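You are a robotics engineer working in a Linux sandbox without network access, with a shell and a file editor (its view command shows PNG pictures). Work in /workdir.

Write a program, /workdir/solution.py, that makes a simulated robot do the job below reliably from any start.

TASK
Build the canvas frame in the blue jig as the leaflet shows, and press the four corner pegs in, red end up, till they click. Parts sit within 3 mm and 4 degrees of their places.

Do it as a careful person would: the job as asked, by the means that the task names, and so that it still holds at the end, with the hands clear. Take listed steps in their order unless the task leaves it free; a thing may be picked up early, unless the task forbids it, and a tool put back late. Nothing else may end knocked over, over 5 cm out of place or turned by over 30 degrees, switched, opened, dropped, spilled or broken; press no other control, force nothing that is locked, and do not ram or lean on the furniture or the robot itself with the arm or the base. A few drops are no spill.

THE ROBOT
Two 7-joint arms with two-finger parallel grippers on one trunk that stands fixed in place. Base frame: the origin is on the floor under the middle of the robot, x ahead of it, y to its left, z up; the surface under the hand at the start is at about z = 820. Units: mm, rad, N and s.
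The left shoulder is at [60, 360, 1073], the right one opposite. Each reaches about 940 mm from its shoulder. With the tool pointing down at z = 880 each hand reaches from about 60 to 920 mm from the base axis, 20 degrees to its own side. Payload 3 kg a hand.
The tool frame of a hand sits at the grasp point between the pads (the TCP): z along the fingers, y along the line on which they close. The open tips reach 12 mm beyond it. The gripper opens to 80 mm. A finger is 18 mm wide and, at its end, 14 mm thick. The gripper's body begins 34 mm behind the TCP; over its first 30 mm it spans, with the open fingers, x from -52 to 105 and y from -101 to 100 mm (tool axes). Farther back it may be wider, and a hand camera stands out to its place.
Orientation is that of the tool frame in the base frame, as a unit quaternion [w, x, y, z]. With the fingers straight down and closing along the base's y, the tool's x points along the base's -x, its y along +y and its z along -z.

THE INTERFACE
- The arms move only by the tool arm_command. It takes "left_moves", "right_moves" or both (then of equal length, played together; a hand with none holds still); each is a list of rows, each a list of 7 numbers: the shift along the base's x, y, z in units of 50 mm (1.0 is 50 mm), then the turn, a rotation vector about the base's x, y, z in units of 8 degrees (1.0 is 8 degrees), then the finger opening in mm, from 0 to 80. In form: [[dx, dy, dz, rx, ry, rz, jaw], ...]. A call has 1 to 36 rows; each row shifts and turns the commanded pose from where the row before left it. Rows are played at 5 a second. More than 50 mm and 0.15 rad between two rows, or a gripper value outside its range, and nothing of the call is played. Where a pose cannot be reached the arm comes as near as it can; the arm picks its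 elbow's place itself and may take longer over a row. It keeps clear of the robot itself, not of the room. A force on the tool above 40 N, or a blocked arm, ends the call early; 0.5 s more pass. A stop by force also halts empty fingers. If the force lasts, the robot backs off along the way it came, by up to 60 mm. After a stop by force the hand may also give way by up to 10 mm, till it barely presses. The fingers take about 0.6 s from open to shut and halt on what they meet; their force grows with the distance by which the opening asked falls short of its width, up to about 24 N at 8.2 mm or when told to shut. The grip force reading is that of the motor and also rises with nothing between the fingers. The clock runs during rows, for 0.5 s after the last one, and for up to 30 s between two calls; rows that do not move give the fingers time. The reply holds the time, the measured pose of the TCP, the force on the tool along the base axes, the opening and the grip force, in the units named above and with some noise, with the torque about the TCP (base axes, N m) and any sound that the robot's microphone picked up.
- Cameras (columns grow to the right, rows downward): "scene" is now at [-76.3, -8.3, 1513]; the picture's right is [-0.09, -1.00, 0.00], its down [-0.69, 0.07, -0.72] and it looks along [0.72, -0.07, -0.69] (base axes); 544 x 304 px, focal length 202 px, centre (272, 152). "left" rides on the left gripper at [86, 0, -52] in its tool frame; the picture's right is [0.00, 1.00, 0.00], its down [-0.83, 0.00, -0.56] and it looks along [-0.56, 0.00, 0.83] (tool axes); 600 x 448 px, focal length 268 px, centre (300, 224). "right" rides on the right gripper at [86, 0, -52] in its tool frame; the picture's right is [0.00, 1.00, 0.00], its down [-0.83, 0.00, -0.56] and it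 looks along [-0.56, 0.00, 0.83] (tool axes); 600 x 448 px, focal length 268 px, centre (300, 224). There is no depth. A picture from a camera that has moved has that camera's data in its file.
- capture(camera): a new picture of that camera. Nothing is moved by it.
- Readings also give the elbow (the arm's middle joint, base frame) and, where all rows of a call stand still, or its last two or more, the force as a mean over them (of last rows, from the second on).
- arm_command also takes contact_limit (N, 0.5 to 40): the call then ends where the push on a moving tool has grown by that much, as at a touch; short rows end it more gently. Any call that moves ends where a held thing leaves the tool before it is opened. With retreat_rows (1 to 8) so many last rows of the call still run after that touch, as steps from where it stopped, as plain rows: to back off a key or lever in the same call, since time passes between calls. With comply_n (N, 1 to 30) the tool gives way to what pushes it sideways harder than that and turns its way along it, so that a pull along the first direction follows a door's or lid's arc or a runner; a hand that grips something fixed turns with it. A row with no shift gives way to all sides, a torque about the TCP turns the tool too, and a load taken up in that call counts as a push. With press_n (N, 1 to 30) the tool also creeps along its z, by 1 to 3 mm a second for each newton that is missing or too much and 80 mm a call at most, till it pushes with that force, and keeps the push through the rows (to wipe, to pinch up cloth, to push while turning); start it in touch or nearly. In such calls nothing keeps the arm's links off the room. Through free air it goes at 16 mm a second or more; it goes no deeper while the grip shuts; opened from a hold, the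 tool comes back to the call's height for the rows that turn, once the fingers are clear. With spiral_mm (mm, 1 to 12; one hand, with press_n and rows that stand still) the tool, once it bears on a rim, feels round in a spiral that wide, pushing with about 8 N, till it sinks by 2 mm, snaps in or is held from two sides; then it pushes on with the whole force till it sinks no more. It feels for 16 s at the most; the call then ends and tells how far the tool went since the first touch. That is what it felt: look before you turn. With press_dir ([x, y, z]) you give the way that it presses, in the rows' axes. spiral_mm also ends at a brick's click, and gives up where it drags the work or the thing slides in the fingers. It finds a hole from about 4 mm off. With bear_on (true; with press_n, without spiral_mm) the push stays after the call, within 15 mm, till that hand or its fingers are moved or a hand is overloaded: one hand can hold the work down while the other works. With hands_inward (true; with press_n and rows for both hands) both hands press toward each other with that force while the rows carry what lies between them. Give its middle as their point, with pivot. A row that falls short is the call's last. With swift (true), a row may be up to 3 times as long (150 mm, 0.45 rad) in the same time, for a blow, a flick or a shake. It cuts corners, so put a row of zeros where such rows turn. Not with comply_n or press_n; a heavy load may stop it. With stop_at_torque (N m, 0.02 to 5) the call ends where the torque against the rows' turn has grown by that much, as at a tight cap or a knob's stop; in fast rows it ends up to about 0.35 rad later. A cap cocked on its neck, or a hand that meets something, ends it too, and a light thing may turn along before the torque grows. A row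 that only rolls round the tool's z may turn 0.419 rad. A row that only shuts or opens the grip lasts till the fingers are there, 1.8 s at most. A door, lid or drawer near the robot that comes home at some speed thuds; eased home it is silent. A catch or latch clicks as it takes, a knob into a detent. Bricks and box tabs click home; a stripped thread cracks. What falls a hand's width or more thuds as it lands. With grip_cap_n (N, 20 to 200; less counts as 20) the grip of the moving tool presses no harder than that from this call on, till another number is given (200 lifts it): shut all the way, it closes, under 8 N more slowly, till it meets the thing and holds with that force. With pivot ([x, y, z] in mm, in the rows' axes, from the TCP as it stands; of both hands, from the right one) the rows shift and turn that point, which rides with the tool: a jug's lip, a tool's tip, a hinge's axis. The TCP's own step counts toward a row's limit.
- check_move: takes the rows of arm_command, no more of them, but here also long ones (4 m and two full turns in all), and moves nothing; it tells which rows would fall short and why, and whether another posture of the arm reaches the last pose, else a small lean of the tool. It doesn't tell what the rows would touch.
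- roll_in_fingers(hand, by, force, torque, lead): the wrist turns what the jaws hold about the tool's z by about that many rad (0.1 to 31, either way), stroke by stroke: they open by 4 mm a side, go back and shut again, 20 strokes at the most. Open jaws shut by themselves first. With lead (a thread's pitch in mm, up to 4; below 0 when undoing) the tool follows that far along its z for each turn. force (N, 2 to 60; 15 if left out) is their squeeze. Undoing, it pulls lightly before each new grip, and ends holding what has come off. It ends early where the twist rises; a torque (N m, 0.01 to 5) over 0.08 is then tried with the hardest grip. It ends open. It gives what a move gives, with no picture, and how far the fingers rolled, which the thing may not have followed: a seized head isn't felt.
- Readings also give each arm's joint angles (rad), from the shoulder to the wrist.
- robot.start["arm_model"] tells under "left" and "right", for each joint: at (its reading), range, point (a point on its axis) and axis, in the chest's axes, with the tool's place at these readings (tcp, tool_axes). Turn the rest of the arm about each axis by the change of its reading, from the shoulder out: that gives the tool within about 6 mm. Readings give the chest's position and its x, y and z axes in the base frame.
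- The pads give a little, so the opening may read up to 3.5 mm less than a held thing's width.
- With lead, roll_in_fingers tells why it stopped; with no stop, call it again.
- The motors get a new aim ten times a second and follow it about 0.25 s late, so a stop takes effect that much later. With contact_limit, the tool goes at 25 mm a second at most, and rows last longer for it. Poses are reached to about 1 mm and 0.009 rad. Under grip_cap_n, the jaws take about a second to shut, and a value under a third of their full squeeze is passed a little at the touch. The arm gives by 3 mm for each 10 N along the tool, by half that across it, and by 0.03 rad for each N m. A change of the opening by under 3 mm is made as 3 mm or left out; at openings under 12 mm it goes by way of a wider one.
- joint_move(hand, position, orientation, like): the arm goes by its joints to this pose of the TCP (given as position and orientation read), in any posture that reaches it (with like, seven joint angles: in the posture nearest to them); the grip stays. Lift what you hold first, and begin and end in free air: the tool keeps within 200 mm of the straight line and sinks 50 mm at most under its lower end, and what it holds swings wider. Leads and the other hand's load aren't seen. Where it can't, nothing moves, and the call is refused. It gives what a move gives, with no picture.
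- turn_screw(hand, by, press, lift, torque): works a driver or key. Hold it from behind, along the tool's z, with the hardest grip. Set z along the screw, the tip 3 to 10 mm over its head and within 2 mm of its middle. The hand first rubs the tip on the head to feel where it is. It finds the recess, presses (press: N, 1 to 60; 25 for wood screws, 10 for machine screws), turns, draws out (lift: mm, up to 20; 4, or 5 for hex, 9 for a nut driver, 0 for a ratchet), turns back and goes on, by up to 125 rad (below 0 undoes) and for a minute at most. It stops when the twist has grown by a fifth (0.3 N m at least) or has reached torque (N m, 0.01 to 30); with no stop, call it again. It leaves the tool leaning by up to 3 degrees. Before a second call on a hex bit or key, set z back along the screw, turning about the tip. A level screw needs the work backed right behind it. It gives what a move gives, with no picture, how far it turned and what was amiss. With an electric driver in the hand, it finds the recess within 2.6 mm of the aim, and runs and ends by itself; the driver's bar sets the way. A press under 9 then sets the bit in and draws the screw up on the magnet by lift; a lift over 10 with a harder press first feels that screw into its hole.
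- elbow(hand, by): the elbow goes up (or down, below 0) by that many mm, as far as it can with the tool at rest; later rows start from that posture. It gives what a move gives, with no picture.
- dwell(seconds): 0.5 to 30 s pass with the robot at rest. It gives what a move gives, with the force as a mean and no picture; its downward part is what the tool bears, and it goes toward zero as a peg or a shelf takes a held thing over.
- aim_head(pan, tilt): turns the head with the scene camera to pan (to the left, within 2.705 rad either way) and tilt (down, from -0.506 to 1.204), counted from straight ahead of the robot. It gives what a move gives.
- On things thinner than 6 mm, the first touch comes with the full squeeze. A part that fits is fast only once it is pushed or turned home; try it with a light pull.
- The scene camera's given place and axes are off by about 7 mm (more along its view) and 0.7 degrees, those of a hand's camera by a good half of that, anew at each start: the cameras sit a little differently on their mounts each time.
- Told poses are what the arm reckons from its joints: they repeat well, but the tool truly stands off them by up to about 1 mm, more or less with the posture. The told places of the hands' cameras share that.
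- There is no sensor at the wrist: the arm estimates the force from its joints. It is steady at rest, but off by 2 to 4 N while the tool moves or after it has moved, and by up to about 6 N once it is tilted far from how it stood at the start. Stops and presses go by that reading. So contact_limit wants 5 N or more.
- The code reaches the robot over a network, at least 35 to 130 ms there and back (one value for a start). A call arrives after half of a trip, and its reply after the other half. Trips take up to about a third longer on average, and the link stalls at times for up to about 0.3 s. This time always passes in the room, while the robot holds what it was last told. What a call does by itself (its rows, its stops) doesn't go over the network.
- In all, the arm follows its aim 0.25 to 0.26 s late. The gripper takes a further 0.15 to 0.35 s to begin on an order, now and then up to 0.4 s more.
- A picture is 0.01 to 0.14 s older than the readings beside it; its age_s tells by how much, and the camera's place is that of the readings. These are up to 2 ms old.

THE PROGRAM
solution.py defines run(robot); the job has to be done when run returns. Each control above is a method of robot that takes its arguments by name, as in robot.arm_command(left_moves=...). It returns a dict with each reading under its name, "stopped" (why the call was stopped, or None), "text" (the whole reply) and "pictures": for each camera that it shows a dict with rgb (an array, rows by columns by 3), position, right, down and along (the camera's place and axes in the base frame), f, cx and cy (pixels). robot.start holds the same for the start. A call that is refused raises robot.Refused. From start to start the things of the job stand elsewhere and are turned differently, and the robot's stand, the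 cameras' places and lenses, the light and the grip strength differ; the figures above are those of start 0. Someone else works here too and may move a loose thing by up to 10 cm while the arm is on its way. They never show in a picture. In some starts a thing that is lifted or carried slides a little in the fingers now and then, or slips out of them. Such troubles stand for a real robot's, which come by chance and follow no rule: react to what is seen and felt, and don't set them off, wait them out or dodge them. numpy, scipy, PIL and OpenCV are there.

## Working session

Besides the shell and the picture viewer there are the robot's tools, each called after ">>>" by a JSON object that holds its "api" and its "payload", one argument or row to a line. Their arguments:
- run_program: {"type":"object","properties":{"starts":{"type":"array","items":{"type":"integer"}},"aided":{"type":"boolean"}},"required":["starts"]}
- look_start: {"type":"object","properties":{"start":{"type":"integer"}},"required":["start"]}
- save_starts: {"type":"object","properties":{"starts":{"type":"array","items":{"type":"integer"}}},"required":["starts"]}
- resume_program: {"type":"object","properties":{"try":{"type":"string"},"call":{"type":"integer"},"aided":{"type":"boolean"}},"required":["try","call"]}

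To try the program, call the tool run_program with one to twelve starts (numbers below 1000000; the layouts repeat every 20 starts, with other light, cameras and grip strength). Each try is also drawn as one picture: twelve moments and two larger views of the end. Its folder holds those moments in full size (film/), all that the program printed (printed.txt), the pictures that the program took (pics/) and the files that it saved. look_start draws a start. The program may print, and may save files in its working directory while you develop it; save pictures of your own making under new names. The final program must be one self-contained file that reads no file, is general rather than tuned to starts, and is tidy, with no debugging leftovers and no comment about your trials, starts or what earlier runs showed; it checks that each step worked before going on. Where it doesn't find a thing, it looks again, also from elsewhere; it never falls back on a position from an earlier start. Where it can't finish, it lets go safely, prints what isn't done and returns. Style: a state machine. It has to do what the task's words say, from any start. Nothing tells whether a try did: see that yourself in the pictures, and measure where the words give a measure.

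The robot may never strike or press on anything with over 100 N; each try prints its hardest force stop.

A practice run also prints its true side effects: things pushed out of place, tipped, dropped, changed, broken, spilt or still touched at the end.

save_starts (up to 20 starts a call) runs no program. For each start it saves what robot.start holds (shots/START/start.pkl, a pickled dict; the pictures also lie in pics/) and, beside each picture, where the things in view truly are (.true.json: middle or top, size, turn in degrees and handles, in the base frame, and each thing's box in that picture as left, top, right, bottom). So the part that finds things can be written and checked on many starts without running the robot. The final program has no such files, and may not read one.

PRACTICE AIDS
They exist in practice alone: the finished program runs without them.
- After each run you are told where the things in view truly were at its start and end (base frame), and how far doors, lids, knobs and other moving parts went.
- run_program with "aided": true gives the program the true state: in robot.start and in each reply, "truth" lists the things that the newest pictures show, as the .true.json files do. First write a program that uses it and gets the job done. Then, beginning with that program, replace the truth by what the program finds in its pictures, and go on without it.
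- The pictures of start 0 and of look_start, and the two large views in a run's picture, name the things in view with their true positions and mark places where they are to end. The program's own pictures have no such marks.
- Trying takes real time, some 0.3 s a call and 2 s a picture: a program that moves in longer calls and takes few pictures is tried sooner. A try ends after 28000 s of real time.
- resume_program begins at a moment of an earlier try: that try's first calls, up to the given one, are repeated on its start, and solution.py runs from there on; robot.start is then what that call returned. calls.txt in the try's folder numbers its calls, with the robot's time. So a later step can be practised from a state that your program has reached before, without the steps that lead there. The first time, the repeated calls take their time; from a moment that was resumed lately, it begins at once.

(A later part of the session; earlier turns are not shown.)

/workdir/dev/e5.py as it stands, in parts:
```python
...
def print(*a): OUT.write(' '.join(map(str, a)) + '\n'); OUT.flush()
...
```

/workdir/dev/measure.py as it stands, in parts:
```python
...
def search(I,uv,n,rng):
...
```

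>>> {"api": "run_program", "payload": {
  "starts": [7,8,9,10,12,13,14,15,16,17,18,19],
  "aided": true
}}

```text
start 7: the program ran to its end; ended at 172 s after 109 calls; force stops 0; side effects: none; picture: runs/007_start7/film.png
truly, at the start (base frame, mm): squaring jig middle [571.0, -50.0, 855.0], turned -90.0 degrees; long frame bar middle [493.0, 218.0, 855.0], turned -90.0 degrees; short frame bar middle [571.0, -240.0, 855.0], turned 0.0 degrees; long frame bar middle [568.0, 218.0, 855.0], turned -90.0 degrees; short frame bar middle [571.0, -390.0, 855.0], turned 0.0 degrees; cross brace middle [571.0, -315.0, 855.0], turned 0.0 degrees; corner peg middle [651.0, 295.0, 860.0], turned -90.0 degrees; corner peg middle [651.0, 243.0, 860.0], turned -90.0 degrees; corner peg middle [651.0, 191.0, 860.0], turned -90.0 degrees; corner peg middle [651.0, 139.0, 860.0], turned -90.0 degrees; canvas frame leaflet middle [801.0, -167.0, 963.0], turned -91.0 degrees; tube cap middle [536.0, 371.0, 841.0], turned 91.0 degrees; tube cap middle [488.0, 371.0, 841.0], turned 91.0 degrees; tube cap middle [584.0, 371.0, 841.0], turned 91.0 degrees; muller middle [723.0, 335.0, 872.0], turned -90.0 degrees; paint tube middle [536.0, 442.0, 831.0], turned 91.0 degrees
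truly, at the end (base frame, mm): squaring jig middle [571.0, -50.0, 855.0], turned -90.0 degrees; long frame bar middle [497.0, -50.0, 861.0], turned -90.0 degrees; short frame bar middle [571.0, 54.0, 861.0], turned 0.0 degrees; long frame bar middle [645.0, -50.0, 861.0], turned -90.0 degrees; short frame bar middle [570.0, -153.0, 861.0], turned 0.0 degrees; cross brace middle [571.0, -50.0, 861.0], turned 0.0 degrees; corner peg middle [645.0, -153.0, 872.0], turned -92.0 degrees; corner peg middle [497.0, 54.0, 871.0], turned -90.0 degrees; corner peg middle [598.0, 18.0, 858.0], turned 118.0 degrees; corner peg middle [497.0, -154.0, 871.0], turned -90.0 degrees; sponge middle [523.0, -525.0, 838.0]; tube cap middle [536.0, 371.0, 841.0], turned 91.0 degrees; paint tube middle [584.0, 442.0, 831.0], turned 91.0 degrees; tube cap middle [584.0, 371.0, 841.0], turned 91.0 degrees; paint rag middle [521.0, -648.0, 821.0], its own corners [[453.0, -574.0, 821.0], [449.0, -712.0, 821.0], [587.0, -720.0, 821.0], [590.0, -582.0, 821.0]], 100% lying open; muller middle [723.0, 335.0, 872.0], turned -90.0 degrees
truly, parts that move: hair dryer power switch turns from 0 (shut) to 50 (open) degrees: -0 at the start, -0 to -0 on the way, -0 at the end; studio bench spare tubes drawer slides from 0 (shut) to 523 (open) mm: 0 at the start, 0 to 0 on the way, 0 at the end; brush washer start button slides from 0 (shut) to 4 (open) mm: -0 at the start, -0 to -0 on the way, -0 at the end

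start 8: the program ran to its end; ended at 164 s after 110 calls; force stops 0; side effects: none; picture: runs/007_start8/film.png
truly, at the start (base frame, mm): squaring jig middle [571.0, -100.0, 855.0], turned -90.0 degrees; long frame bar middle [493.0, 168.0, 855.0], turned -90.0 degrees; short frame bar middle [571.0, -290.0, 855.0], turned 0.0 degrees; long frame bar middle [568.0, 168.0, 855.0], turned -90.0 degrees; short frame bar middle [571.0, -440.0, 855.0], turned 0.0 degrees; cross brace middle [571.0, -365.0, 855.0], turned 0.0 degrees; corner peg middle [651.0, 245.0, 860.0], turned -90.0 degrees; corner peg middle [651.0, 193.0, 860.0], turned -90.0 degrees; corner peg middle [651.0, 141.0, 860.0], turned -90.0 degrees; corner peg middle [651.0, 89.0, 860.0], turned -90.0 degrees; canvas frame leaflet middle [771.0, -251.0, 963.0], turned -90.0 degrees; frame parts board middle [571.0, -100.0, 837.0], turned -90.0 degrees; tube cap middle [536.0, 321.0, 841.0], turned 91.0 degrees; tube cap middle [488.0, 321.0, 841.0], turned 91.0 degrees; tube cap middle [584.0, 321.0, 841.0], turned 91.0 degrees; sponge middle [523.0, -575.0, 838.0]
truly, at the end (base frame, mm): squaring jig middle [571.0, -100.0, 855.0], turned -90.0 degrees; long frame bar middle [497.0, -100.0, 861.0], turned -90.0 degrees; short frame bar middle [570.0, 4.0, 861.0], turned 0.0 degrees; long frame bar middle [645.0, -100.0, 861.0], turned -90.0 degrees; short frame bar middle [570.0, -203.0, 861.0], turned 0.0 degrees; cross brace middle [570.0, -99.0, 861.0], turned 0.0 degrees; corner peg middle [571.0, -48.0, 866.0], turned -90.0 degrees; corner peg middle [497.0, 5.0, 871.0], turned -90.0 degrees; corner peg middle [644.0, 4.0, 871.0], turned -91.0 degrees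; corner peg middle [496.0, -204.0, 872.0], turned -90.0 degrees; paint tube middle [488.0, 392.0, 831.0], turned 91.0 degrees; sponge middle [523.0, -575.0, 838.0]; paint tube middle [536.0, 392.0, 831.0], turned 91.0 degrees; tube cap middle [536.0, 321.0, 841.0], turned 91.0 degrees; paint tube middle [584.0, 392.0, 831.0], turned 91.0 degrees; tube cap middle [584.0, 321.0, 841.0], turned 91.0 degrees
truly, parts that move: studio bench spare tubes drawer slides from 0 (shut) to 523 (open) mm: 0 at the start, 0 to 0 on the way, 0 at the end; brush washer start button slides from 0 (shut) to 4 (open) mm: -0 at the start, -0 to -0 on the way, -0 at the end

start 9: the program ran to its end; ended at 182 s after 109 calls; force stops 0; side effects: none; picture: runs/007_start9/film.png
truly, at the start (base frame, mm): squaring jig middle [571.0, 0.0, 855.0], turned -90.0 degrees; long frame bar middle [493.0, 268.0, 855.0], turned -90.0 degrees; short frame bar middle [571.0, -190.0, 855.0], turned 0.0 degrees; long frame bar middle [568.0, 268.0, 855.0], turned -90.0 degrees; short frame bar middle [571.0, -340.0, 855.0], turned 0.0 degrees; cross brace middle [571.0, -265.0, 855.0], turned 0.0 degrees; corner peg middle [651.0, 345.0, 860.0], turned -90.0 degrees; corner peg middle [651.0, 293.0, 860.0], turned -90.0 degrees; corner peg middle [651.0, 241.0, 860.0], turned -90.0 degrees; corner peg middle [651.0, 189.0, 860.0], turned -90.0 degrees; frame parts board middle [571.0, 0.0, 837.0], turned -90.0 degrees; tube cap middle [536.0, 421.0, 841.0], turned 91.0 degrees; tube cap middle [488.0, 421.0, 841.0], turned 91.0 degrees; tube cap middle [584.0, 421.0, 841.0], turned 91.0 degrees; rinsing jar middle [793.0, 185.0, 870.0], turned -90.0 degrees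; muller middle [723.0, 385.0, 872.0], turned -90.0 degrees
truly, at the end (base frame, mm): squaring jig middle [571.0, 0.0, 855.0], turned -90.0 degrees; long frame bar middle [497.0, 1.0, 861.0], turned -90.0 degrees; short frame bar middle [571.0, 104.0, 861.0], turned 0.0 degrees; long frame bar middle [645.0, 1.0, 861.0], turned -90.0 degrees; short frame bar middle [571.0, -103.0, 861.0], turned 0.0 degrees; cross brace middle [571.0, 0.0, 861.0], turned 0.0 degrees; corner peg middle [644.0, -104.0, 875.0], turned -90.0 degrees; corner peg middle [497.0, 105.0, 875.0], turned -91.0 degrees; corner peg middle [645.0, 103.0, 872.0], turned -90.0 degrees; corner peg middle [497.0, -103.0, 871.0], turned -90.0 degrees; sponge middle [523.0, -475.0, 838.0]; tube cap middle [536.0, 421.0, 841.0], turned 91.0 degrees; tube cap middle [584.0, 421.0, 841.0], turned 91.0 degrees; paint tube middle [584.0, 492.0, 831.0], turned 91.0 degrees; paint rag middle [521.0, -598.0, 821.0], its own corners [[453.0, -524.0, 821.0], [449.0, -662.0, 821.0], [587.0, -670.0, 821.0], [590.0, -532.0, 821.0]], 100% lying open; muller middle [723.0, 385.0, 872.0], turned -90.0 degrees
truly, parts that move: hair dryer power switch turns from 0 (shut) to 50 (open) degrees: -0 at the start, -0 to -0 on the way, -0 at the end; studio bench spare tubes drawer slides from 0 (shut) to 523 (open) mm: 0 at the start, 0 to 0 on the way, 0 at the end; brush washer start button slides from 0 (shut) to 4 (open) mm: -0 at the start, -0 to -0 on the way, -0 at the end

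start 10: the program ran to its end; ended at 177 s after 109 calls; force stops 0; side effects: none; picture: runs/007_start10/film.png
truly, at the start (base frame, mm): squaring jig middle [571.0, -50.0, 855.0], turned -90.0 degrees; long frame bar middle [493.0, 218.0, 855.0], turned -90.0 degrees; short frame bar middle [571.0, -240.0, 855.0], turned 0.0 degrees; long frame bar middle [568.0, 218.0, 855.0], turned -90.0 degrees; short frame bar middle [571.0, -390.0, 855.0], turned 0.0 degrees; cross brace middle [571.0, -315.0, 855.0], turned 0.0 degrees; corner peg middle [651.0, 295.0, 860.0], turned -90.0 degrees; corner peg middle [651.0, 243.0, 860.0], turned -90.0 degrees; corner peg middle [651.0, 191.0, 860.0], turned -90.0 degrees; corner peg middle [651.0, 139.0, 860.0], turned -90.0 degrees; canvas frame leaflet middle [793.0, -149.0, 963.0], turned -88.0 degrees; sponge middle [523.0, -525.0, 838.0]; frame parts board middle [571.0, -50.0, 837.0], turned -90.0 degrees; rinsing jar middle [793.0, 135.0, 870.0], turned -90.0 degrees; filbert brush middle [898.0, 203.0, 964.0], turned 126.0 degrees; tube cap middle [584.0, 371.0, 841.0], turned 91.0 degrees
truly, at the end (base frame, mm): squaring jig middle [571.0, -50.0, 855.0], turned -90.0 degrees; long frame bar middle [497.0, -49.0, 861.0], turned -90.0 degrees; short frame bar middle [571.0, 54.0, 861.0], turned 0.0 degrees; long frame bar middle [645.0, -49.0, 861.0], turned -90.0 degrees; short frame bar middle [570.0, -153.0, 861.0], turned 0.0 degrees; cross brace middle [570.0, -49.0, 861.0], turned 0.0 degrees; corner peg middle [644.0, -153.0, 871.0], turned -92.0 degrees; corner peg middle [497.0, 55.0, 876.0], turned -89.0 degrees; corner peg middle [645.0, 55.0, 872.0], turned -90.0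 degrees; corner peg middle [497.0, -153.0, 871.0], turned -90.0 degrees; paint tube middle [488.0, 442.0, 831.0], turned 91.0 degrees; sponge middle [523.0, -525.0, 838.0]; paint tube middle [536.0, 442.0, 831.0], turned 91.0 degrees; paint tube middle [584.0, 442.0, 831.0], turned 91.0 degrees; tube cap middle [584.0, 371.0, 841.0], turned 91.0 degrees; paint rag middle [521.0, -648.0, 821.0], its own corners [[453.0, -574.0, 821.0], [449.0, -712.0, 821.0], [587.0, -720.0, 821.0], [590.0, -582.0, 821.0]], 100% lying open
truly, parts that move: hair dryer power switch turns from 0 (shut) to 50 (open) degrees: -0 at the start, -0 to -0 on the way, -0 at the end; studio bench spare tubes drawer slides from 0 (shut) to 523 (open) mm: 0 at the start, 0 to 0 on the way, 0 at the end; brush washer start button slides from 0 (shut) to 4 (open) mm: -0 at the start, -0 to -0 on the way, -0 at the end

start 12: the program ran to its end; ended at 164 s after 109 calls; force stops 0; side effects: none; picture: runs/007_start12/film.png
truly, at the start (base frame, mm): squaring jig middle [671.0, 0.0, 855.0], turned -90.0 degrees; long frame bar middle [593.0, 268.0, 855.0], turned -90.0 degrees; short frame bar middle [671.0, -190.0, 855.0], turned 0.0 degrees; long frame bar middle [668.0, 268.0, 855.0], turned -90.0 degrees; short frame bar middle [671.0, -340.0, 855.0], turned 0.0 degrees; cross brace middle [671.0, -265.0, 855.0], turned 0.0 degrees; corner peg middle [751.0, 345.0, 860.0], turned -90.0 degrees; corner peg middle [751.0, 293.0, 860.0], turned -90.0 degrees; corner peg middle [751.0, 241.0, 860.0], turned -90.0 degrees; corner peg middle [751.0, 189.0, 860.0], turned -90.0 degrees; sponge middle [623.0, -475.0, 838.0]; tube cap middle [588.0, 421.0,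 841.0], turned 91.0 degrees; tube cap middle [636.0, 421.0, 841.0], turned 91.0 degrees; frame parts board middle [671.0, 0.0, 837.0], turned -90.0 degrees; tube cap middle [684.0, 421.0, 841.0], turned 91.0 degrees; paint tube middle [588.0, 492.0, 831.0], turned 91.0 degrees
truly, at the end (base frame, mm): squaring jig middle [671.0, 0.0, 855.0], turned -90.0 degrees; long frame bar middle [597.0, 0.0, 861.0], turned -90.0 degrees; short frame bar middle [670.0, 101.0, 871.0], turned 4.0 degrees; long frame bar middle [684.0, 215.0, 859.0], turned -90.0 degrees; short frame bar middle [670.0, -103.0, 861.0], turned 0.0 degrees; cross brace middle [671.0, 0.0, 861.0], turned 0.0 degrees; corner peg middle [670.0, 53.0, 866.0], turned -90.0 degrees; corner peg middle [597.0, 107.0, 893.0], turned -91.0 degrees; corner peg middle [743.0, 107.0, 866.0], turned -96.0 degrees; corner peg middle [596.0, -104.0, 873.0], turned -91.0 degrees; tube cap middle [588.0, 421.0, 841.0], turned 91.0 degrees; paint tube middle [588.0, 492.0, 831.0], turned 91.0 degrees; sponge middle [623.0, -475.0, 838.0]; tube cap middle [636.0, 421.0, 841.0], turned 91.0 degrees; paint tube middle [636.0, 492.0, 831.0], turned 91.0 degrees; paint rag middle [621.0, -598.0, 821.0], its own corners [[553.0, -524.0, 821.0], [549.0, -662.0, 821.0], [687.0, -670.0, 821.0], [690.0, -532.0, 821.0]], 100% lying open
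truly, parts that move: studio bench spare tubes drawer slides from 0 (shut) to 523 (open) mm: 0 at the start, 0 to 0 on the way, 0 at the end

start 13: the program ran to its end; ended at 169 s after 108 calls; force stops 0; side effects: none; picture: runs/007_start13/film.png
truly, at the start (base frame, mm): squaring jig middle [571.0, 50.0, 855.0], turned -90.0 degrees; long frame bar middle [493.0, 318.0, 855.0], turned -90.0 degrees; short frame bar middle [571.0, -140.0, 855.0], turned 0.0 degrees; long frame bar middle [568.0, 318.0, 855.0], turned -90.0 degrees; short frame bar middle [571.0, -290.0, 855.0], turned 0.0 degrees; cross brace middle [571.0, -215.0, 855.0], turned 0.0 degrees; corner peg middle [651.0, 395.0, 860.0], turned -90.0 degrees; corner peg middle [651.0, 343.0, 860.0], turned -90.0 degrees; corner peg middle [651.0, 291.0, 860.0], turned -90.0 degrees; corner peg middle [651.0, 239.0, 860.0], turned -90.0 degrees; canvas frame leaflet middle [780.0, -136.0, 963.0], turned -89.0 degrees; sponge middle [523.0, -425.0, 838.0]; frame parts board middle [571.0, 50.0, 837.0], turned -90.0 degrees; filbert brush middle [898.0, 303.0, 964.0], turned 126.0 degrees; rinsing jar middle [793.0, 235.0, 870.0], turned -90.0 degrees; round brush middle [888.0, 265.0, 934.0], turned -162.0 degrees
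truly, at the end (base frame, mm): squaring jig middle [571.0, 50.0, 855.0], turned -90.0 degrees; long frame bar middle [497.0, 51.0, 861.0], turned -90.0 degrees; short frame bar middle [571.0, -145.0, 855.0], turned 1.0 degrees; long frame bar middle [645.0, 51.0, 861.0], turned -90.0 degrees; short frame bar middle [571.0, -53.0, 861.0], turned 0.0 degrees; cross brace middle [583.0, -175.0, 855.0], turned 2.0 degrees; corner peg middle [645.0, -53.0, 872.0], turned -90.0 degrees; corner peg middle [498.0, 154.0, 873.0], turned -90.0 degrees; corner peg middle [645.0, 155.0, 871.0], turned -90.0 degrees; corner peg middle [497.0, -53.0, 875.0], turned -90.0 degrees; paint tube middle [488.0, 542.0, 831.0], turned 91.0 degrees; sponge middle [523.0, -425.0, 838.0]; tube cap middle [536.0, 471.0, 841.0], turned 91.0 degrees; paint tube middle [536.0, 542.0, 831.0], turned 91.0 degrees; paint rag middle [521.0, -548.0, 821.0], its own corners [[453.0, -474.0, 821.0], [449.0, -612.0, 821.0], [587.0, -620.0, 821.0], [590.0, -482.0, 821.0]], 100% lying open; tube cap middle [584.0, 471.0, 841.0], turned 91.0 degrees
truly, parts that move: hair dryer power switch turns from 0 (shut) to 50 (open) degrees: -0 at the start, -0 to -0 on the way, -0 at the end; studio bench spare tubes drawer slides from 0 (shut) to 523 (open) mm: 0 at the start, 0 to 0 on the way, 0 at the end; brush washer start button slides from 0 (shut) to 4 (open) mm: -0 at the start, -0 to -0 on the way, -0 at the end

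start 14: the program ran to its end; ended at 169 s after 109 calls; force stops 0; side effects: none; picture: runs/007_start14/film.png
truly, at the start (base frame, mm): squaring jig middle [621.0, -150.0, 855.0], turned -90.0 degrees; long frame bar middle [543.0, 118.0, 855.0], turned -90.0 degrees; short frame bar middle [621.0, -340.0, 855.0], turned 0.0 degrees; long frame bar middle [618.0, 118.0, 855.0], turned -90.0 degrees; short frame bar middle [621.0, -490.0, 855.0], turned 0.0 degrees; cross brace middle [621.0, -415.0, 855.0], turned 0.0 degrees; corner peg middle [701.0, 195.0, 860.0], turned -90.0 degrees; corner peg middle [701.0, 143.0, 860.0], turned -90.0 degrees; corner peg middle [701.0, 91.0, 860.0], turned -90.0 degrees; corner peg middle [701.0, 39.0, 860.0], turned -90.0 degrees; tube cap middle [538.0, 271.0, 841.0], turned 91.0 degrees; tube cap middle [586.0, 271.0, 841.0], turned 91.0 degrees; frame parts board middle [621.0, -150.0, 837.0], turned -90.0 degrees; tube cap middle [634.0, 271.0, 841.0], turned 91.0 degrees; paint tube middle [538.0, 342.0, 831.0], turned 91.0 degrees; canvas frame leaflet middle [851.0, -329.0, 963.0], turned -88.0 degrees
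truly, at the end (base frame, mm): squaring jig middle [621.0, -150.0, 855.0], turned -90.0 degrees; long frame bar middle [547.0, -149.0, 861.0], turned -90.0 degrees; short frame bar middle [621.0, -46.0, 861.0], turned 0.0 degrees; long frame bar middle [695.0, -149.0, 861.0], turned -90.0 degrees; short frame bar middle [621.0, -253.0, 861.0], turned 0.0 degrees; cross brace middle [621.0, -149.0, 861.0], turned 0.0 degrees; corner peg middle [622.0, -97.0, 866.0], turned -90.0 degrees; corner peg middle [546.0, -47.0, 875.0], turned -76.0 degrees; corner peg middle [695.0, -45.0, 871.0], turned -90.0 degrees; corner peg middle [546.0, -253.0, 872.0], turned -90.0 degrees; sponge middle [573.0, -625.0, 838.0]; paint tube middle [634.0, 342.0, 831.0], turned 91.0 degrees; tube cap middle [586.0, 271.0, 841.0], turned 91.0 degrees; tube cap middle [634.0, 271.0, 841.0], turned 91.0 degrees; paint rag middle [571.0, -748.0, 821.0], its own corners [[503.0, -674.0, 821.0], [499.0, -812.0, 821.0], [637.0, -820.0, 821.0], [640.0, -682.0, 821.0]], 100% lying open; studio bench oil tubes drawer middle [583.0, 578.0, 659.0], slid to 0.0 (shut 0.0, open 523.0)
truly, parts that move: studio bench spare tubes drawer slides from 0 (shut) to 523 (open) mm: 0 at the start, 0 to 0 on the way, 0 at the end; hair dryer power switch turns from 0 (shut) to 50 (open) degrees: -0 at the start, -0 to -0 on the way, -0 at the end; brush washer start button slides from 0 (shut) to 4 (open) mm: -0 at the start, -0 to -0 on the way, -0 at the end; studio bench oil tubes drawer slides from 0 (shut) to 523 (open) mm: 0 at the start, 0 to 0 on the way, 0 at the end

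start 15: the program ran to its end; ended at 171 s after 109 calls; force stops 0; side effects: none; picture: runs/007_start15/film.png
truly, at the start (base frame, mm): squaring jig middle [671.0, 50.0, 855.0], turned -90.0 degrees; long frame bar middle [593.0, 318.0, 855.0], turned -90.0 degrees; short frame bar middle [671.0, -140.0, 855.0], turned 0.0 degrees; long frame bar middle [668.0, 318.0, 855.0], turned -90.0 degrees; short frame bar middle [671.0, -290.0, 855.0], turned 0.0 degrees; cross brace middle [671.0, -215.0, 855.0], turned 0.0 degrees; corner peg middle [751.0, 395.0, 860.0], turned -90.0 degrees; corner peg middle [751.0, 343.0, 860.0], turned -90.0 degrees; corner peg middle [751.0, 291.0, 860.0], turned -90.0 degrees; corner peg middle [751.0, 239.0, 860.0], turned -90.0 degrees; tube cap middle [588.0, 471.0, 841.0], turned 91.0 degrees; tube cap middle [636.0, 471.0, 841.0], turned 91.0 degrees; canvas frame leaflet middle [887.0, -76.0, 963.0], turned -91.0 degrees; tube cap middle [684.0, 471.0, 841.0], turned 91.0 degrees; frame parts board middle [671.0, 50.0, 837.0], turned -90.0 degrees; sponge middle [623.0, -425.0, 838.0]
truly, at the end (base frame, mm): squaring jig middle [671.0, 50.0, 855.0], turned -90.0 degrees; long frame bar middle [597.0, 50.0, 861.0], turned -90.0 degrees; short frame bar middle [671.0, 154.0, 861.0], turned 0.0 degrees; long frame bar middle [745.0, 51.0, 861.0], turned -90.0 degrees; short frame bar middle [670.0, -53.0, 861.0], turned 0.0 degrees; cross brace middle [671.0, 51.0, 861.0], turned 0.0 degrees; corner peg middle [744.0, -53.0, 872.0], turned -91.0 degrees; corner peg middle [679.0, 254.0, 860.0], turned -103.0 degrees; corner peg middle [745.0, 153.0, 872.0], turned -91.0 degrees; corner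 peg middle [596.0, -53.0, 872.0], turned -91.0 degrees; sponge middle [623.0, -425.0, 838.0]; tube cap middle [636.0, 471.0, 841.0], turned 91.0 degrees; paint rag middle [621.0, -548.0, 821.0], its own corners [[553.0, -474.0, 821.0], [549.0, -612.0, 821.0], [687.0, -620.0, 821.0], [690.0, -482.0, 821.0]], 100% lying open; tube cap middle [684.0, 471.0, 841.0], turned 91.0 degrees; paint tube middle [684.0, 542.0, 831.0], turned 91.0 degrees; studio bench spare tubes drawer middle [633.0, -428.0, 659.0], slid to 0.0 (shut 0.0, open 523.0)
truly, parts that move: hair dryer power switch turns from 0 (shut) to 50 (open) degrees: -0 at the start, -0 to -0 on the way, -0 at the end; studio bench spare tubes drawer slides from 0 (shut) to 523 (open) mm: 0 at the start, 0 to 0 on the way, 0 at the end; brush washer start button slides from 0 (shut) to 4 (open) mm: -0 at the start, -0 to -0 on the way, -0 at the end

start 16: the program ran to its end; ended at 168 s after 109 calls; force stops 0; side effects: none; picture: runs/007_start16/film.png
truly, at the start (base frame, mm): squaring jig middle [571.0, -150.0, 855.0], turned -90.0 degrees; long frame bar middle [493.0, 118.0, 855.0], turned -90.0 degrees; short frame bar middle [571.0, -340.0, 855.0], turned 0.0 degrees; long frame bar middle [568.0, 118.0, 855.0], turned -90.0 degrees; short frame bar middle [571.0, -490.0, 855.0], turned 0.0 degrees; cross brace middle [571.0, -415.0, 855.0], turned 0.0 degrees; corner peg middle [651.0, 195.0, 860.0], turned -90.0 degrees; corner peg middle [651.0, 143.0, 860.0], turned -90.0 degrees; corner peg middle [651.0, 91.0, 860.0], turned -90.0 degrees; corner peg middle [651.0, 39.0, 860.0], turned -90.0 degrees; canvas frame leaflet middle [795.0, -295.0, 963.0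], turned -90.0 degrees; frame parts board middle [571.0, -150.0, 837.0], turned -90.0 degrees; sponge middle [523.0, -625.0, 838.0]; tube cap middle [488.0, 271.0, 841.0], turned 91.0 degrees
truly, at the end (base frame, mm): squaring jig middle [571.0, -150.0, 855.0], turned -90.0 degrees; long frame bar middle [497.0, -150.0, 861.0], turned -90.0 degrees; short frame bar middle [571.0, -46.0, 861.0], turned 0.0 degrees; long frame bar middle [645.0, -150.0, 861.0], turned -90.0 degrees; short frame bar middle [569.0, -240.0, 870.0], turned 14.0 degrees; cross brace middle [571.0, -150.0, 861.0], turned 0.0 degrees; corner peg middle [571.0, -98.0, 866.0], turned -89.0 degrees; corner peg middle [497.0, -46.0, 872.0], turned -90.0 degrees; corner peg middle [645.0, -45.0, 872.0], turned -90.0 degrees; corner peg middle [445.0, -292.0, 826.0], turned -16.0 degrees; paint tube middle [488.0, 342.0, 831.0], turned 91.0 degrees; paint tube middle [536.0, 342.0, 831.0], turned 91.0 degrees; sponge middle [523.0, -625.0, 838.0]; paint tube middle [584.0, 342.0, 831.0], turned 91.0 degrees; tube cap middle [536.0, 271.0, 841.0], turned 91.0 degrees; paint dish middle [663.0, 475.0, 830.0], turned -90.0 degrees
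truly, parts that move: hair dryer power switch turns from 0 (shut) to 50 (open) degrees: -0 at the start, -0 to -0 on the way, -0 at the end; brush washer start button slides from 0 (shut) to 4 (open) mm: -0 at the start, -0 to -0 on the way, -0 at the end

start 17: the program ran to its end; ended at 175 s after 109 calls; force stops 0; side effects: none; picture: runs/007_start17/film.png
truly, at the start (base frame, mm): squaring jig middle [571.0, -50.0, 855.0], turned -90.0 degrees; short frame bar middle [571.0, -240.0, 855.0], turned 0.0 degrees; long frame bar middle [568.0, 218.0, 855.0], turned -90.0 degrees; short frame bar middle [571.0, -390.0, 855.0], turned 0.0 degrees; cross brace middle [571.0, -315.0, 855.0], turned 0.0 degrees; corner peg middle [651.0, 295.0, 860.0], turned -90.0 degrees; corner peg middle [651.0, 243.0, 860.0], turned -90.0 degrees; corner peg middle [651.0, 191.0, 860.0], turned -90.0 degrees; corner peg middle [651.0, 139.0, 860.0], turned -90.0 degrees; filbert brush middle [898.0, 203.0, 964.0], turned 126.0 degrees; glaze cup middle [793.0, 245.0, 863.0], turned -90.0 degrees; round brush middle [888.0, 165.0, 934.0], turned -162.0 degrees; rinsing jar middle [793.0, 135.0, 870.0], turned -90.0 degrees; muller middle [723.0, 335.0, 872.0], turned -90.0 degrees; medium bottle pump middle [910.0, 335.0, 983.0], slid to -0.0 (shut 0.0, open 14.0); bristle brush middle [938.0, 202.0, 954.0], turned 54.0 degrees
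truly, at the end (base frame, mm): squaring jig middle [571.0, -50.0, 855.0], turned -90.0 degrees; long frame bar middle [497.0, -49.0, 861.0], turned -90.0 degrees; short frame bar middle [571.0, 54.0, 861.0], turned 0.0 degrees; long frame bar middle [645.0, -49.0, 861.0], turned -90.0 degrees; short frame bar middle [570.0, -153.0, 861.0], turned 0.0 degrees; cross brace middle [570.0, -51.0, 866.0], turned 0.0 degrees; corner peg middle [644.0, -153.0, 871.0], turned -91.0 degrees; corner peg middle [498.0, 54.0, 873.0], turned -72.0 degrees; corner peg middle [645.0, 54.0, 871.0], turned -90.0 degrees; corner peg middle [496.0, -154.0, 871.0], turned -90.0 degrees; sponge middle [523.0, -525.0, 838.0]; tube cap middle [536.0, 371.0, 841.0], turned 91.0 degrees; paint tube middle [584.0, 442.0, 831.0], turned 91.0 degrees; tube cap middle [584.0, 371.0, 841.0], turned 91.0 degrees; paint rag middle [521.0, -648.0, 821.0], its own corners [[453.0, -574.0, 821.0], [449.0, -712.0, 821.0], [587.0, -720.0, 821.0], [590.0, -582.0, 821.0]], 100% lying open; muller middle [723.0, 335.0, 872.0], turned -90.0 degrees
truly, parts that move: medium bottle pump slides from 0 (shut) to 14 (open) mm: -0 at the start, -0 to -0 on the way, -0 at the end; hair dryer power switch turns from 0 (shut) to 50 (open) degrees: -0 at the start, -0 to -0 on the way, -0 at the end; studio bench spare tubes drawer slides from 0 (shut) to 523 (open) mm: 0 at the start, 0 to 0 on the way, 0 at the end; brush washer start button slides from 0 (shut) to 4 (open) mm: -0 at the start, -0 to -0 on the way, -0 at the end

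start 18: the program ran to its end; ended at 169 s after 109 calls; force stops 0; side effects: none; picture: runs/007_start18/film.png
truly, at the start (base frame, mm): squaring jig middle [671.0, 0.0, 855.0], turned -90.0 degrees; long frame bar middle [593.0, 268.0, 855.0], turned -90.0 degrees; short frame bar middle [671.0, -190.0, 855.0], turned 0.0 degrees; long frame bar middle [668.0, 268.0, 855.0], turned -90.0 degrees; short frame bar middle [671.0, -340.0, 855.0], turned 0.0 degrees; cross brace middle [671.0, -265.0, 855.0], turned 0.0 degrees; corner peg middle [751.0, 345.0, 860.0], turned -90.0 degrees; corner peg middle [751.0, 293.0, 860.0], turned -90.0 degrees; corner peg middle [751.0, 241.0, 860.0], turned -90.0 degrees; corner peg middle [751.0, 189.0, 860.0], turned -90.0 degrees; frame parts board middle [671.0, 0.0, 837.0], turned -90.0 degrees; tube cap middle [588.0, 421.0, 841.0], turned 91.0 degrees; tube cap middle [636.0, 421.0, 841.0], turned 91.0 degrees; tube cap middle [684.0, 421.0, 841.0], turned 91.0 degrees; canvas frame leaflet middle [905.0, -152.0, 963.0], turned -91.0 degrees; sponge middle [623.0, -475.0, 838.0]
truly, at the end (base frame, mm): squaring jig middle [671.0, 0.0, 855.0], turned -90.0 degrees; long frame bar middle [597.0, 1.0, 861.0], turned -90.0 degrees; short frame bar middle [671.0, 105.0, 861.0], turned 0.0 degrees; long frame bar middle [745.0, 1.0, 861.0], turned -90.0 degrees; short frame bar middle [670.0, -103.0, 861.0], turned 0.0 degrees; cross brace middle [670.0, 0.0, 861.0], turned 0.0 degrees; corner peg middle [672.0, 54.0, 866.0], turned -88.0 degrees; corner peg middle [596.0, 104.0, 875.0], turned -89.0 degrees; corner peg middle [745.0, 105.0, 871.0], turned -90.0 degrees; corner peg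 middle [596.0, -103.0, 871.0], turned -91.0 degrees; tube cap middle [588.0, 421.0, 841.0], turned 91.0 degrees; paint tube middle [588.0, 492.0, 831.0], turned 91.0 degrees; sponge middle [623.0, -475.0, 838.0]; tube cap middle [636.0, 421.0, 841.0], turned 91.0 degrees; paint tube middle [636.0, 492.0, 831.0], turned 91.0 degrees; paint rag middle [621.0, -598.0, 821.0], its own corners [[553.0, -524.0, 821.0], [549.0, -662.0, 821.0], [687.0, -670.0, 821.0], [690.0, -532.0, 821.0]], 100% lying open
truly, parts that move: studio bench spare tubes drawer slides from 0 (shut) to 523 (open) mm: 0 at the start, 0 to 0 on the way, 0 at the end

start 19: the program ran to its end; ended at 165 s after 110 calls; force stops 0; side effects: none; picture: runs/007_start19/film.png
truly, at the start (base frame, mm): squaring jig middle [571.0, 50.0, 855.0], turned -90.0 degrees; long frame bar middle [493.0, 318.0, 855.0], turned -90.0 degrees; short frame bar middle [571.0, -140.0, 855.0], turned 0.0 degrees; long frame bar middle [568.0, 318.0, 855.0], turned -90.0 degrees; short frame bar middle [571.0, -290.0, 855.0], turned 0.0 degrees; cross brace middle [571.0, -215.0, 855.0], turned 0.0 degrees; corner peg middle [651.0, 395.0, 860.0], turned -90.0 degrees; corner peg middle [651.0, 343.0, 860.0], turned -90.0 degrees; corner peg middle [651.0, 291.0, 860.0], turned -90.0 degrees; corner peg middle [651.0, 239.0, 860.0], turned -90.0 degrees; canvas frame leaflet middle [803.0, -106.0, 963.0], turned -90.0 degrees; tube cap middle [536.0, 471.0, 841.0], turned 91.0 degrees; tube cap middle [488.0, 471.0, 841.0], turned 91.0 degrees; tube cap middle [584.0, 471.0, 841.0], turned 91.0 degrees; frame parts board middle [571.0, 50.0, 837.0], turned -90.0 degrees; muller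 middle [723.0, 435.0, 872.0], turned -90.0 degrees
truly, at the end (base frame, mm): squaring jig middle [571.0, 50.0, 855.0], turned -90.0 degrees; long frame bar middle [497.0, 50.0, 861.0], turned -90.0 degrees; short frame bar middle [571.0, -43.0, 868.0], turned 0.0 degrees; long frame bar middle [645.0, 50.0, 861.0], turned -90.0 degrees; short frame bar middle [573.0, -64.0, 879.0], turned 0.0 degrees; cross brace middle [571.0, 51.0, 861.0], turned 0.0 degrees; corner peg middle [646.0, -43.0, 884.0], turned -65.0 degrees; corner peg middle [498.0, 155.0, 875.0], turned -89.0 degrees; corner peg middle [645.0, 153.0, 871.0], turned -90.0 degrees; corner peg middle [495.0, -44.0, 883.0], turned -122.0 degrees; paint tube middle [488.0, 542.0, 831.0], turned 91.0 degrees; tube cap middle [536.0, 471.0, 841.0], turned 91.0 degrees; sponge middle [523.0, -425.0, 838.0]; paint tube middle [536.0, 542.0, 831.0], turned 91.0 degrees; paint rag middle [521.0, -548.0, 821.0], its own corners [[453.0, -474.0, 821.0], [449.0, -612.0, 821.0], [587.0, -620.0, 821.0], [590.0, -482.0, 821.0]], 100% lying open; tube cap middle [584.0, 471.0, 841.0], turned 91.0 degrees
truly, parts that move: hair dryer power switch turns from 0 (shut) to 50 (open) degrees: -0 at the start, -0 to -0 on the way, -0 at the end; studio bench spare tubes drawer slides from 0 (shut) to 523 (open) mm: 0 at the start, 0 to 0 on the way, 0 at the end; brush washer start button slides from 0 (shut) to 4 (open) mm: -0 at the start, -0 to -0 on the way, -0 at the end
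```

```bash
cd /workdir; cat > dev/ev.py <<'EOF'
import re,sys,glob
for d in sorted(glob.glob(sys.argv[1]),key=lambda s:int(s.split('start')[1])):
    cur=None;prev=None;lost=False; print('==',d)
    for l in open(d+'/out.txt'):
        if re.match(r'(long|short|brace|peg) ',l): cur=l.strip(); prev=None
        if re.search('MOVED|unseen|heard|stopped',l): print('  ',cur,re.sub(r'err.*w ','',l.strip())[:200])
        m=re.match(r'\s+(gripped|lifted|carried|over) \(array\(\[(.*?)\]\), (\S+), (\d+)\) w (\S+)',l)
        if m:
            v=[float(x) for x in m[2].split(',')]+[float(m[3]),float(m[4])]
            if prev and max(abs(a-b) for a,b in zip(v,prev))>1.9: print('  ',cur,m[1],prev,'->',v,m[5])
            prev=v
EOF
python3 dev/ev.py "runs/007_*"
```

```text
== runs/007_start7
   peg (80, 345) carried [1.9, -0.2, -14.4, -90.0, 1.0] -> [1.6, -0.1, -15.3, -92.0, 1.0] 10.6
== runs/007_start8
   short (0, -340) MOVED short [   0. -340.  855.] -> [  17. -289.  855.] 1.0 0 hand z 895 t 76.5
== runs/007_start9
== runs/007_start10
== runs/007_start12
   long (-3, 268) go l [745.   50.4 902.5] the measured one
   long (-3, 268) carried [0.4, -50.5, -12.8, -90.0, 0.0] -> [-14.7, 2.3, -43.6, -90.0, 2.0] 0.0
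   short (0, -340) over [0.2, 0.5, -6.9, 0.0, 0.0] -> [0.2, -0.1, -11.2, 0.0, 0.0] 31.4
== runs/007_start13
   brace (0, -265) MOVED brace [   0. -265.  855.] -> [  12. -229.  855.] 2.0 0 hand z 895 t 46.4
   brace (0, -265) lifted [-0.4, -0.3, -21.2, 2.0, 0.0] -> [0.1, 0.1, -40.7, 2.0, 0.0] 0.0
   short (0, -190) lifted [-0.3, -3.9, -21.3, 1.0, 0.0] -> [-0.1, -3.4, -40.7, 1.0, 0.0] 0.0
== runs/007_start14
== runs/007_start15
   long (-78, 268) carried [0.5, -51.1, -13.6, -90.0, 0.0] -> [0.1, -51.0, -16.6, -90.0, 1.0] 72.7
   short (0, -190) carried [0.2, -0.3, -6.8, 0.0, 0.0] -> [0.0, 0.3, -9.5, 0.0, 0.0] 31.1
   peg (80, 293) go l [597. 154. 914.] the measured one
   peg (80, 293) carried [1.5, -0.7, -14.1, -90.0, 1.0] -> [24.3, 26.0, -54.6, -103.0, 0.0] 0.0
== runs/007_start16
== runs/007_start17
   peg (80, 293) lifted [2.0, -0.2, -15.2, -90.0, 0.0] -> [2.1, -0.7, -15.6, -70.0, 0.0] 10.5
== runs/007_start18
== runs/007_start19
   long (-78, 268) carried [0.4, -50.2, -13.5, -90.0, 0.0] -> [-0.1, -50.4, -15.4, -90.0, 0.0] 72.9
   short (0, -190) go r [571. 154. 896.] the measured one
   short (0, -190) carried [0.7, 0.2, -6.7, 0.0, 0.0] -> [0.6, -41.7, -29.0, 0.0, 23.0] 21.4
   short (0, -190) over [0.6, -41.7, -29.0, 0.0, 23.0] -> [0.1, -197.0, -18.4, 0.0, 23.0] 0.0
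   short (0, -340) over [0.4, -0.1, -6.8, 0.0, 0.0] -> [0.9, 0.3, -6.6, 0.0, 2.0] 31.6
```

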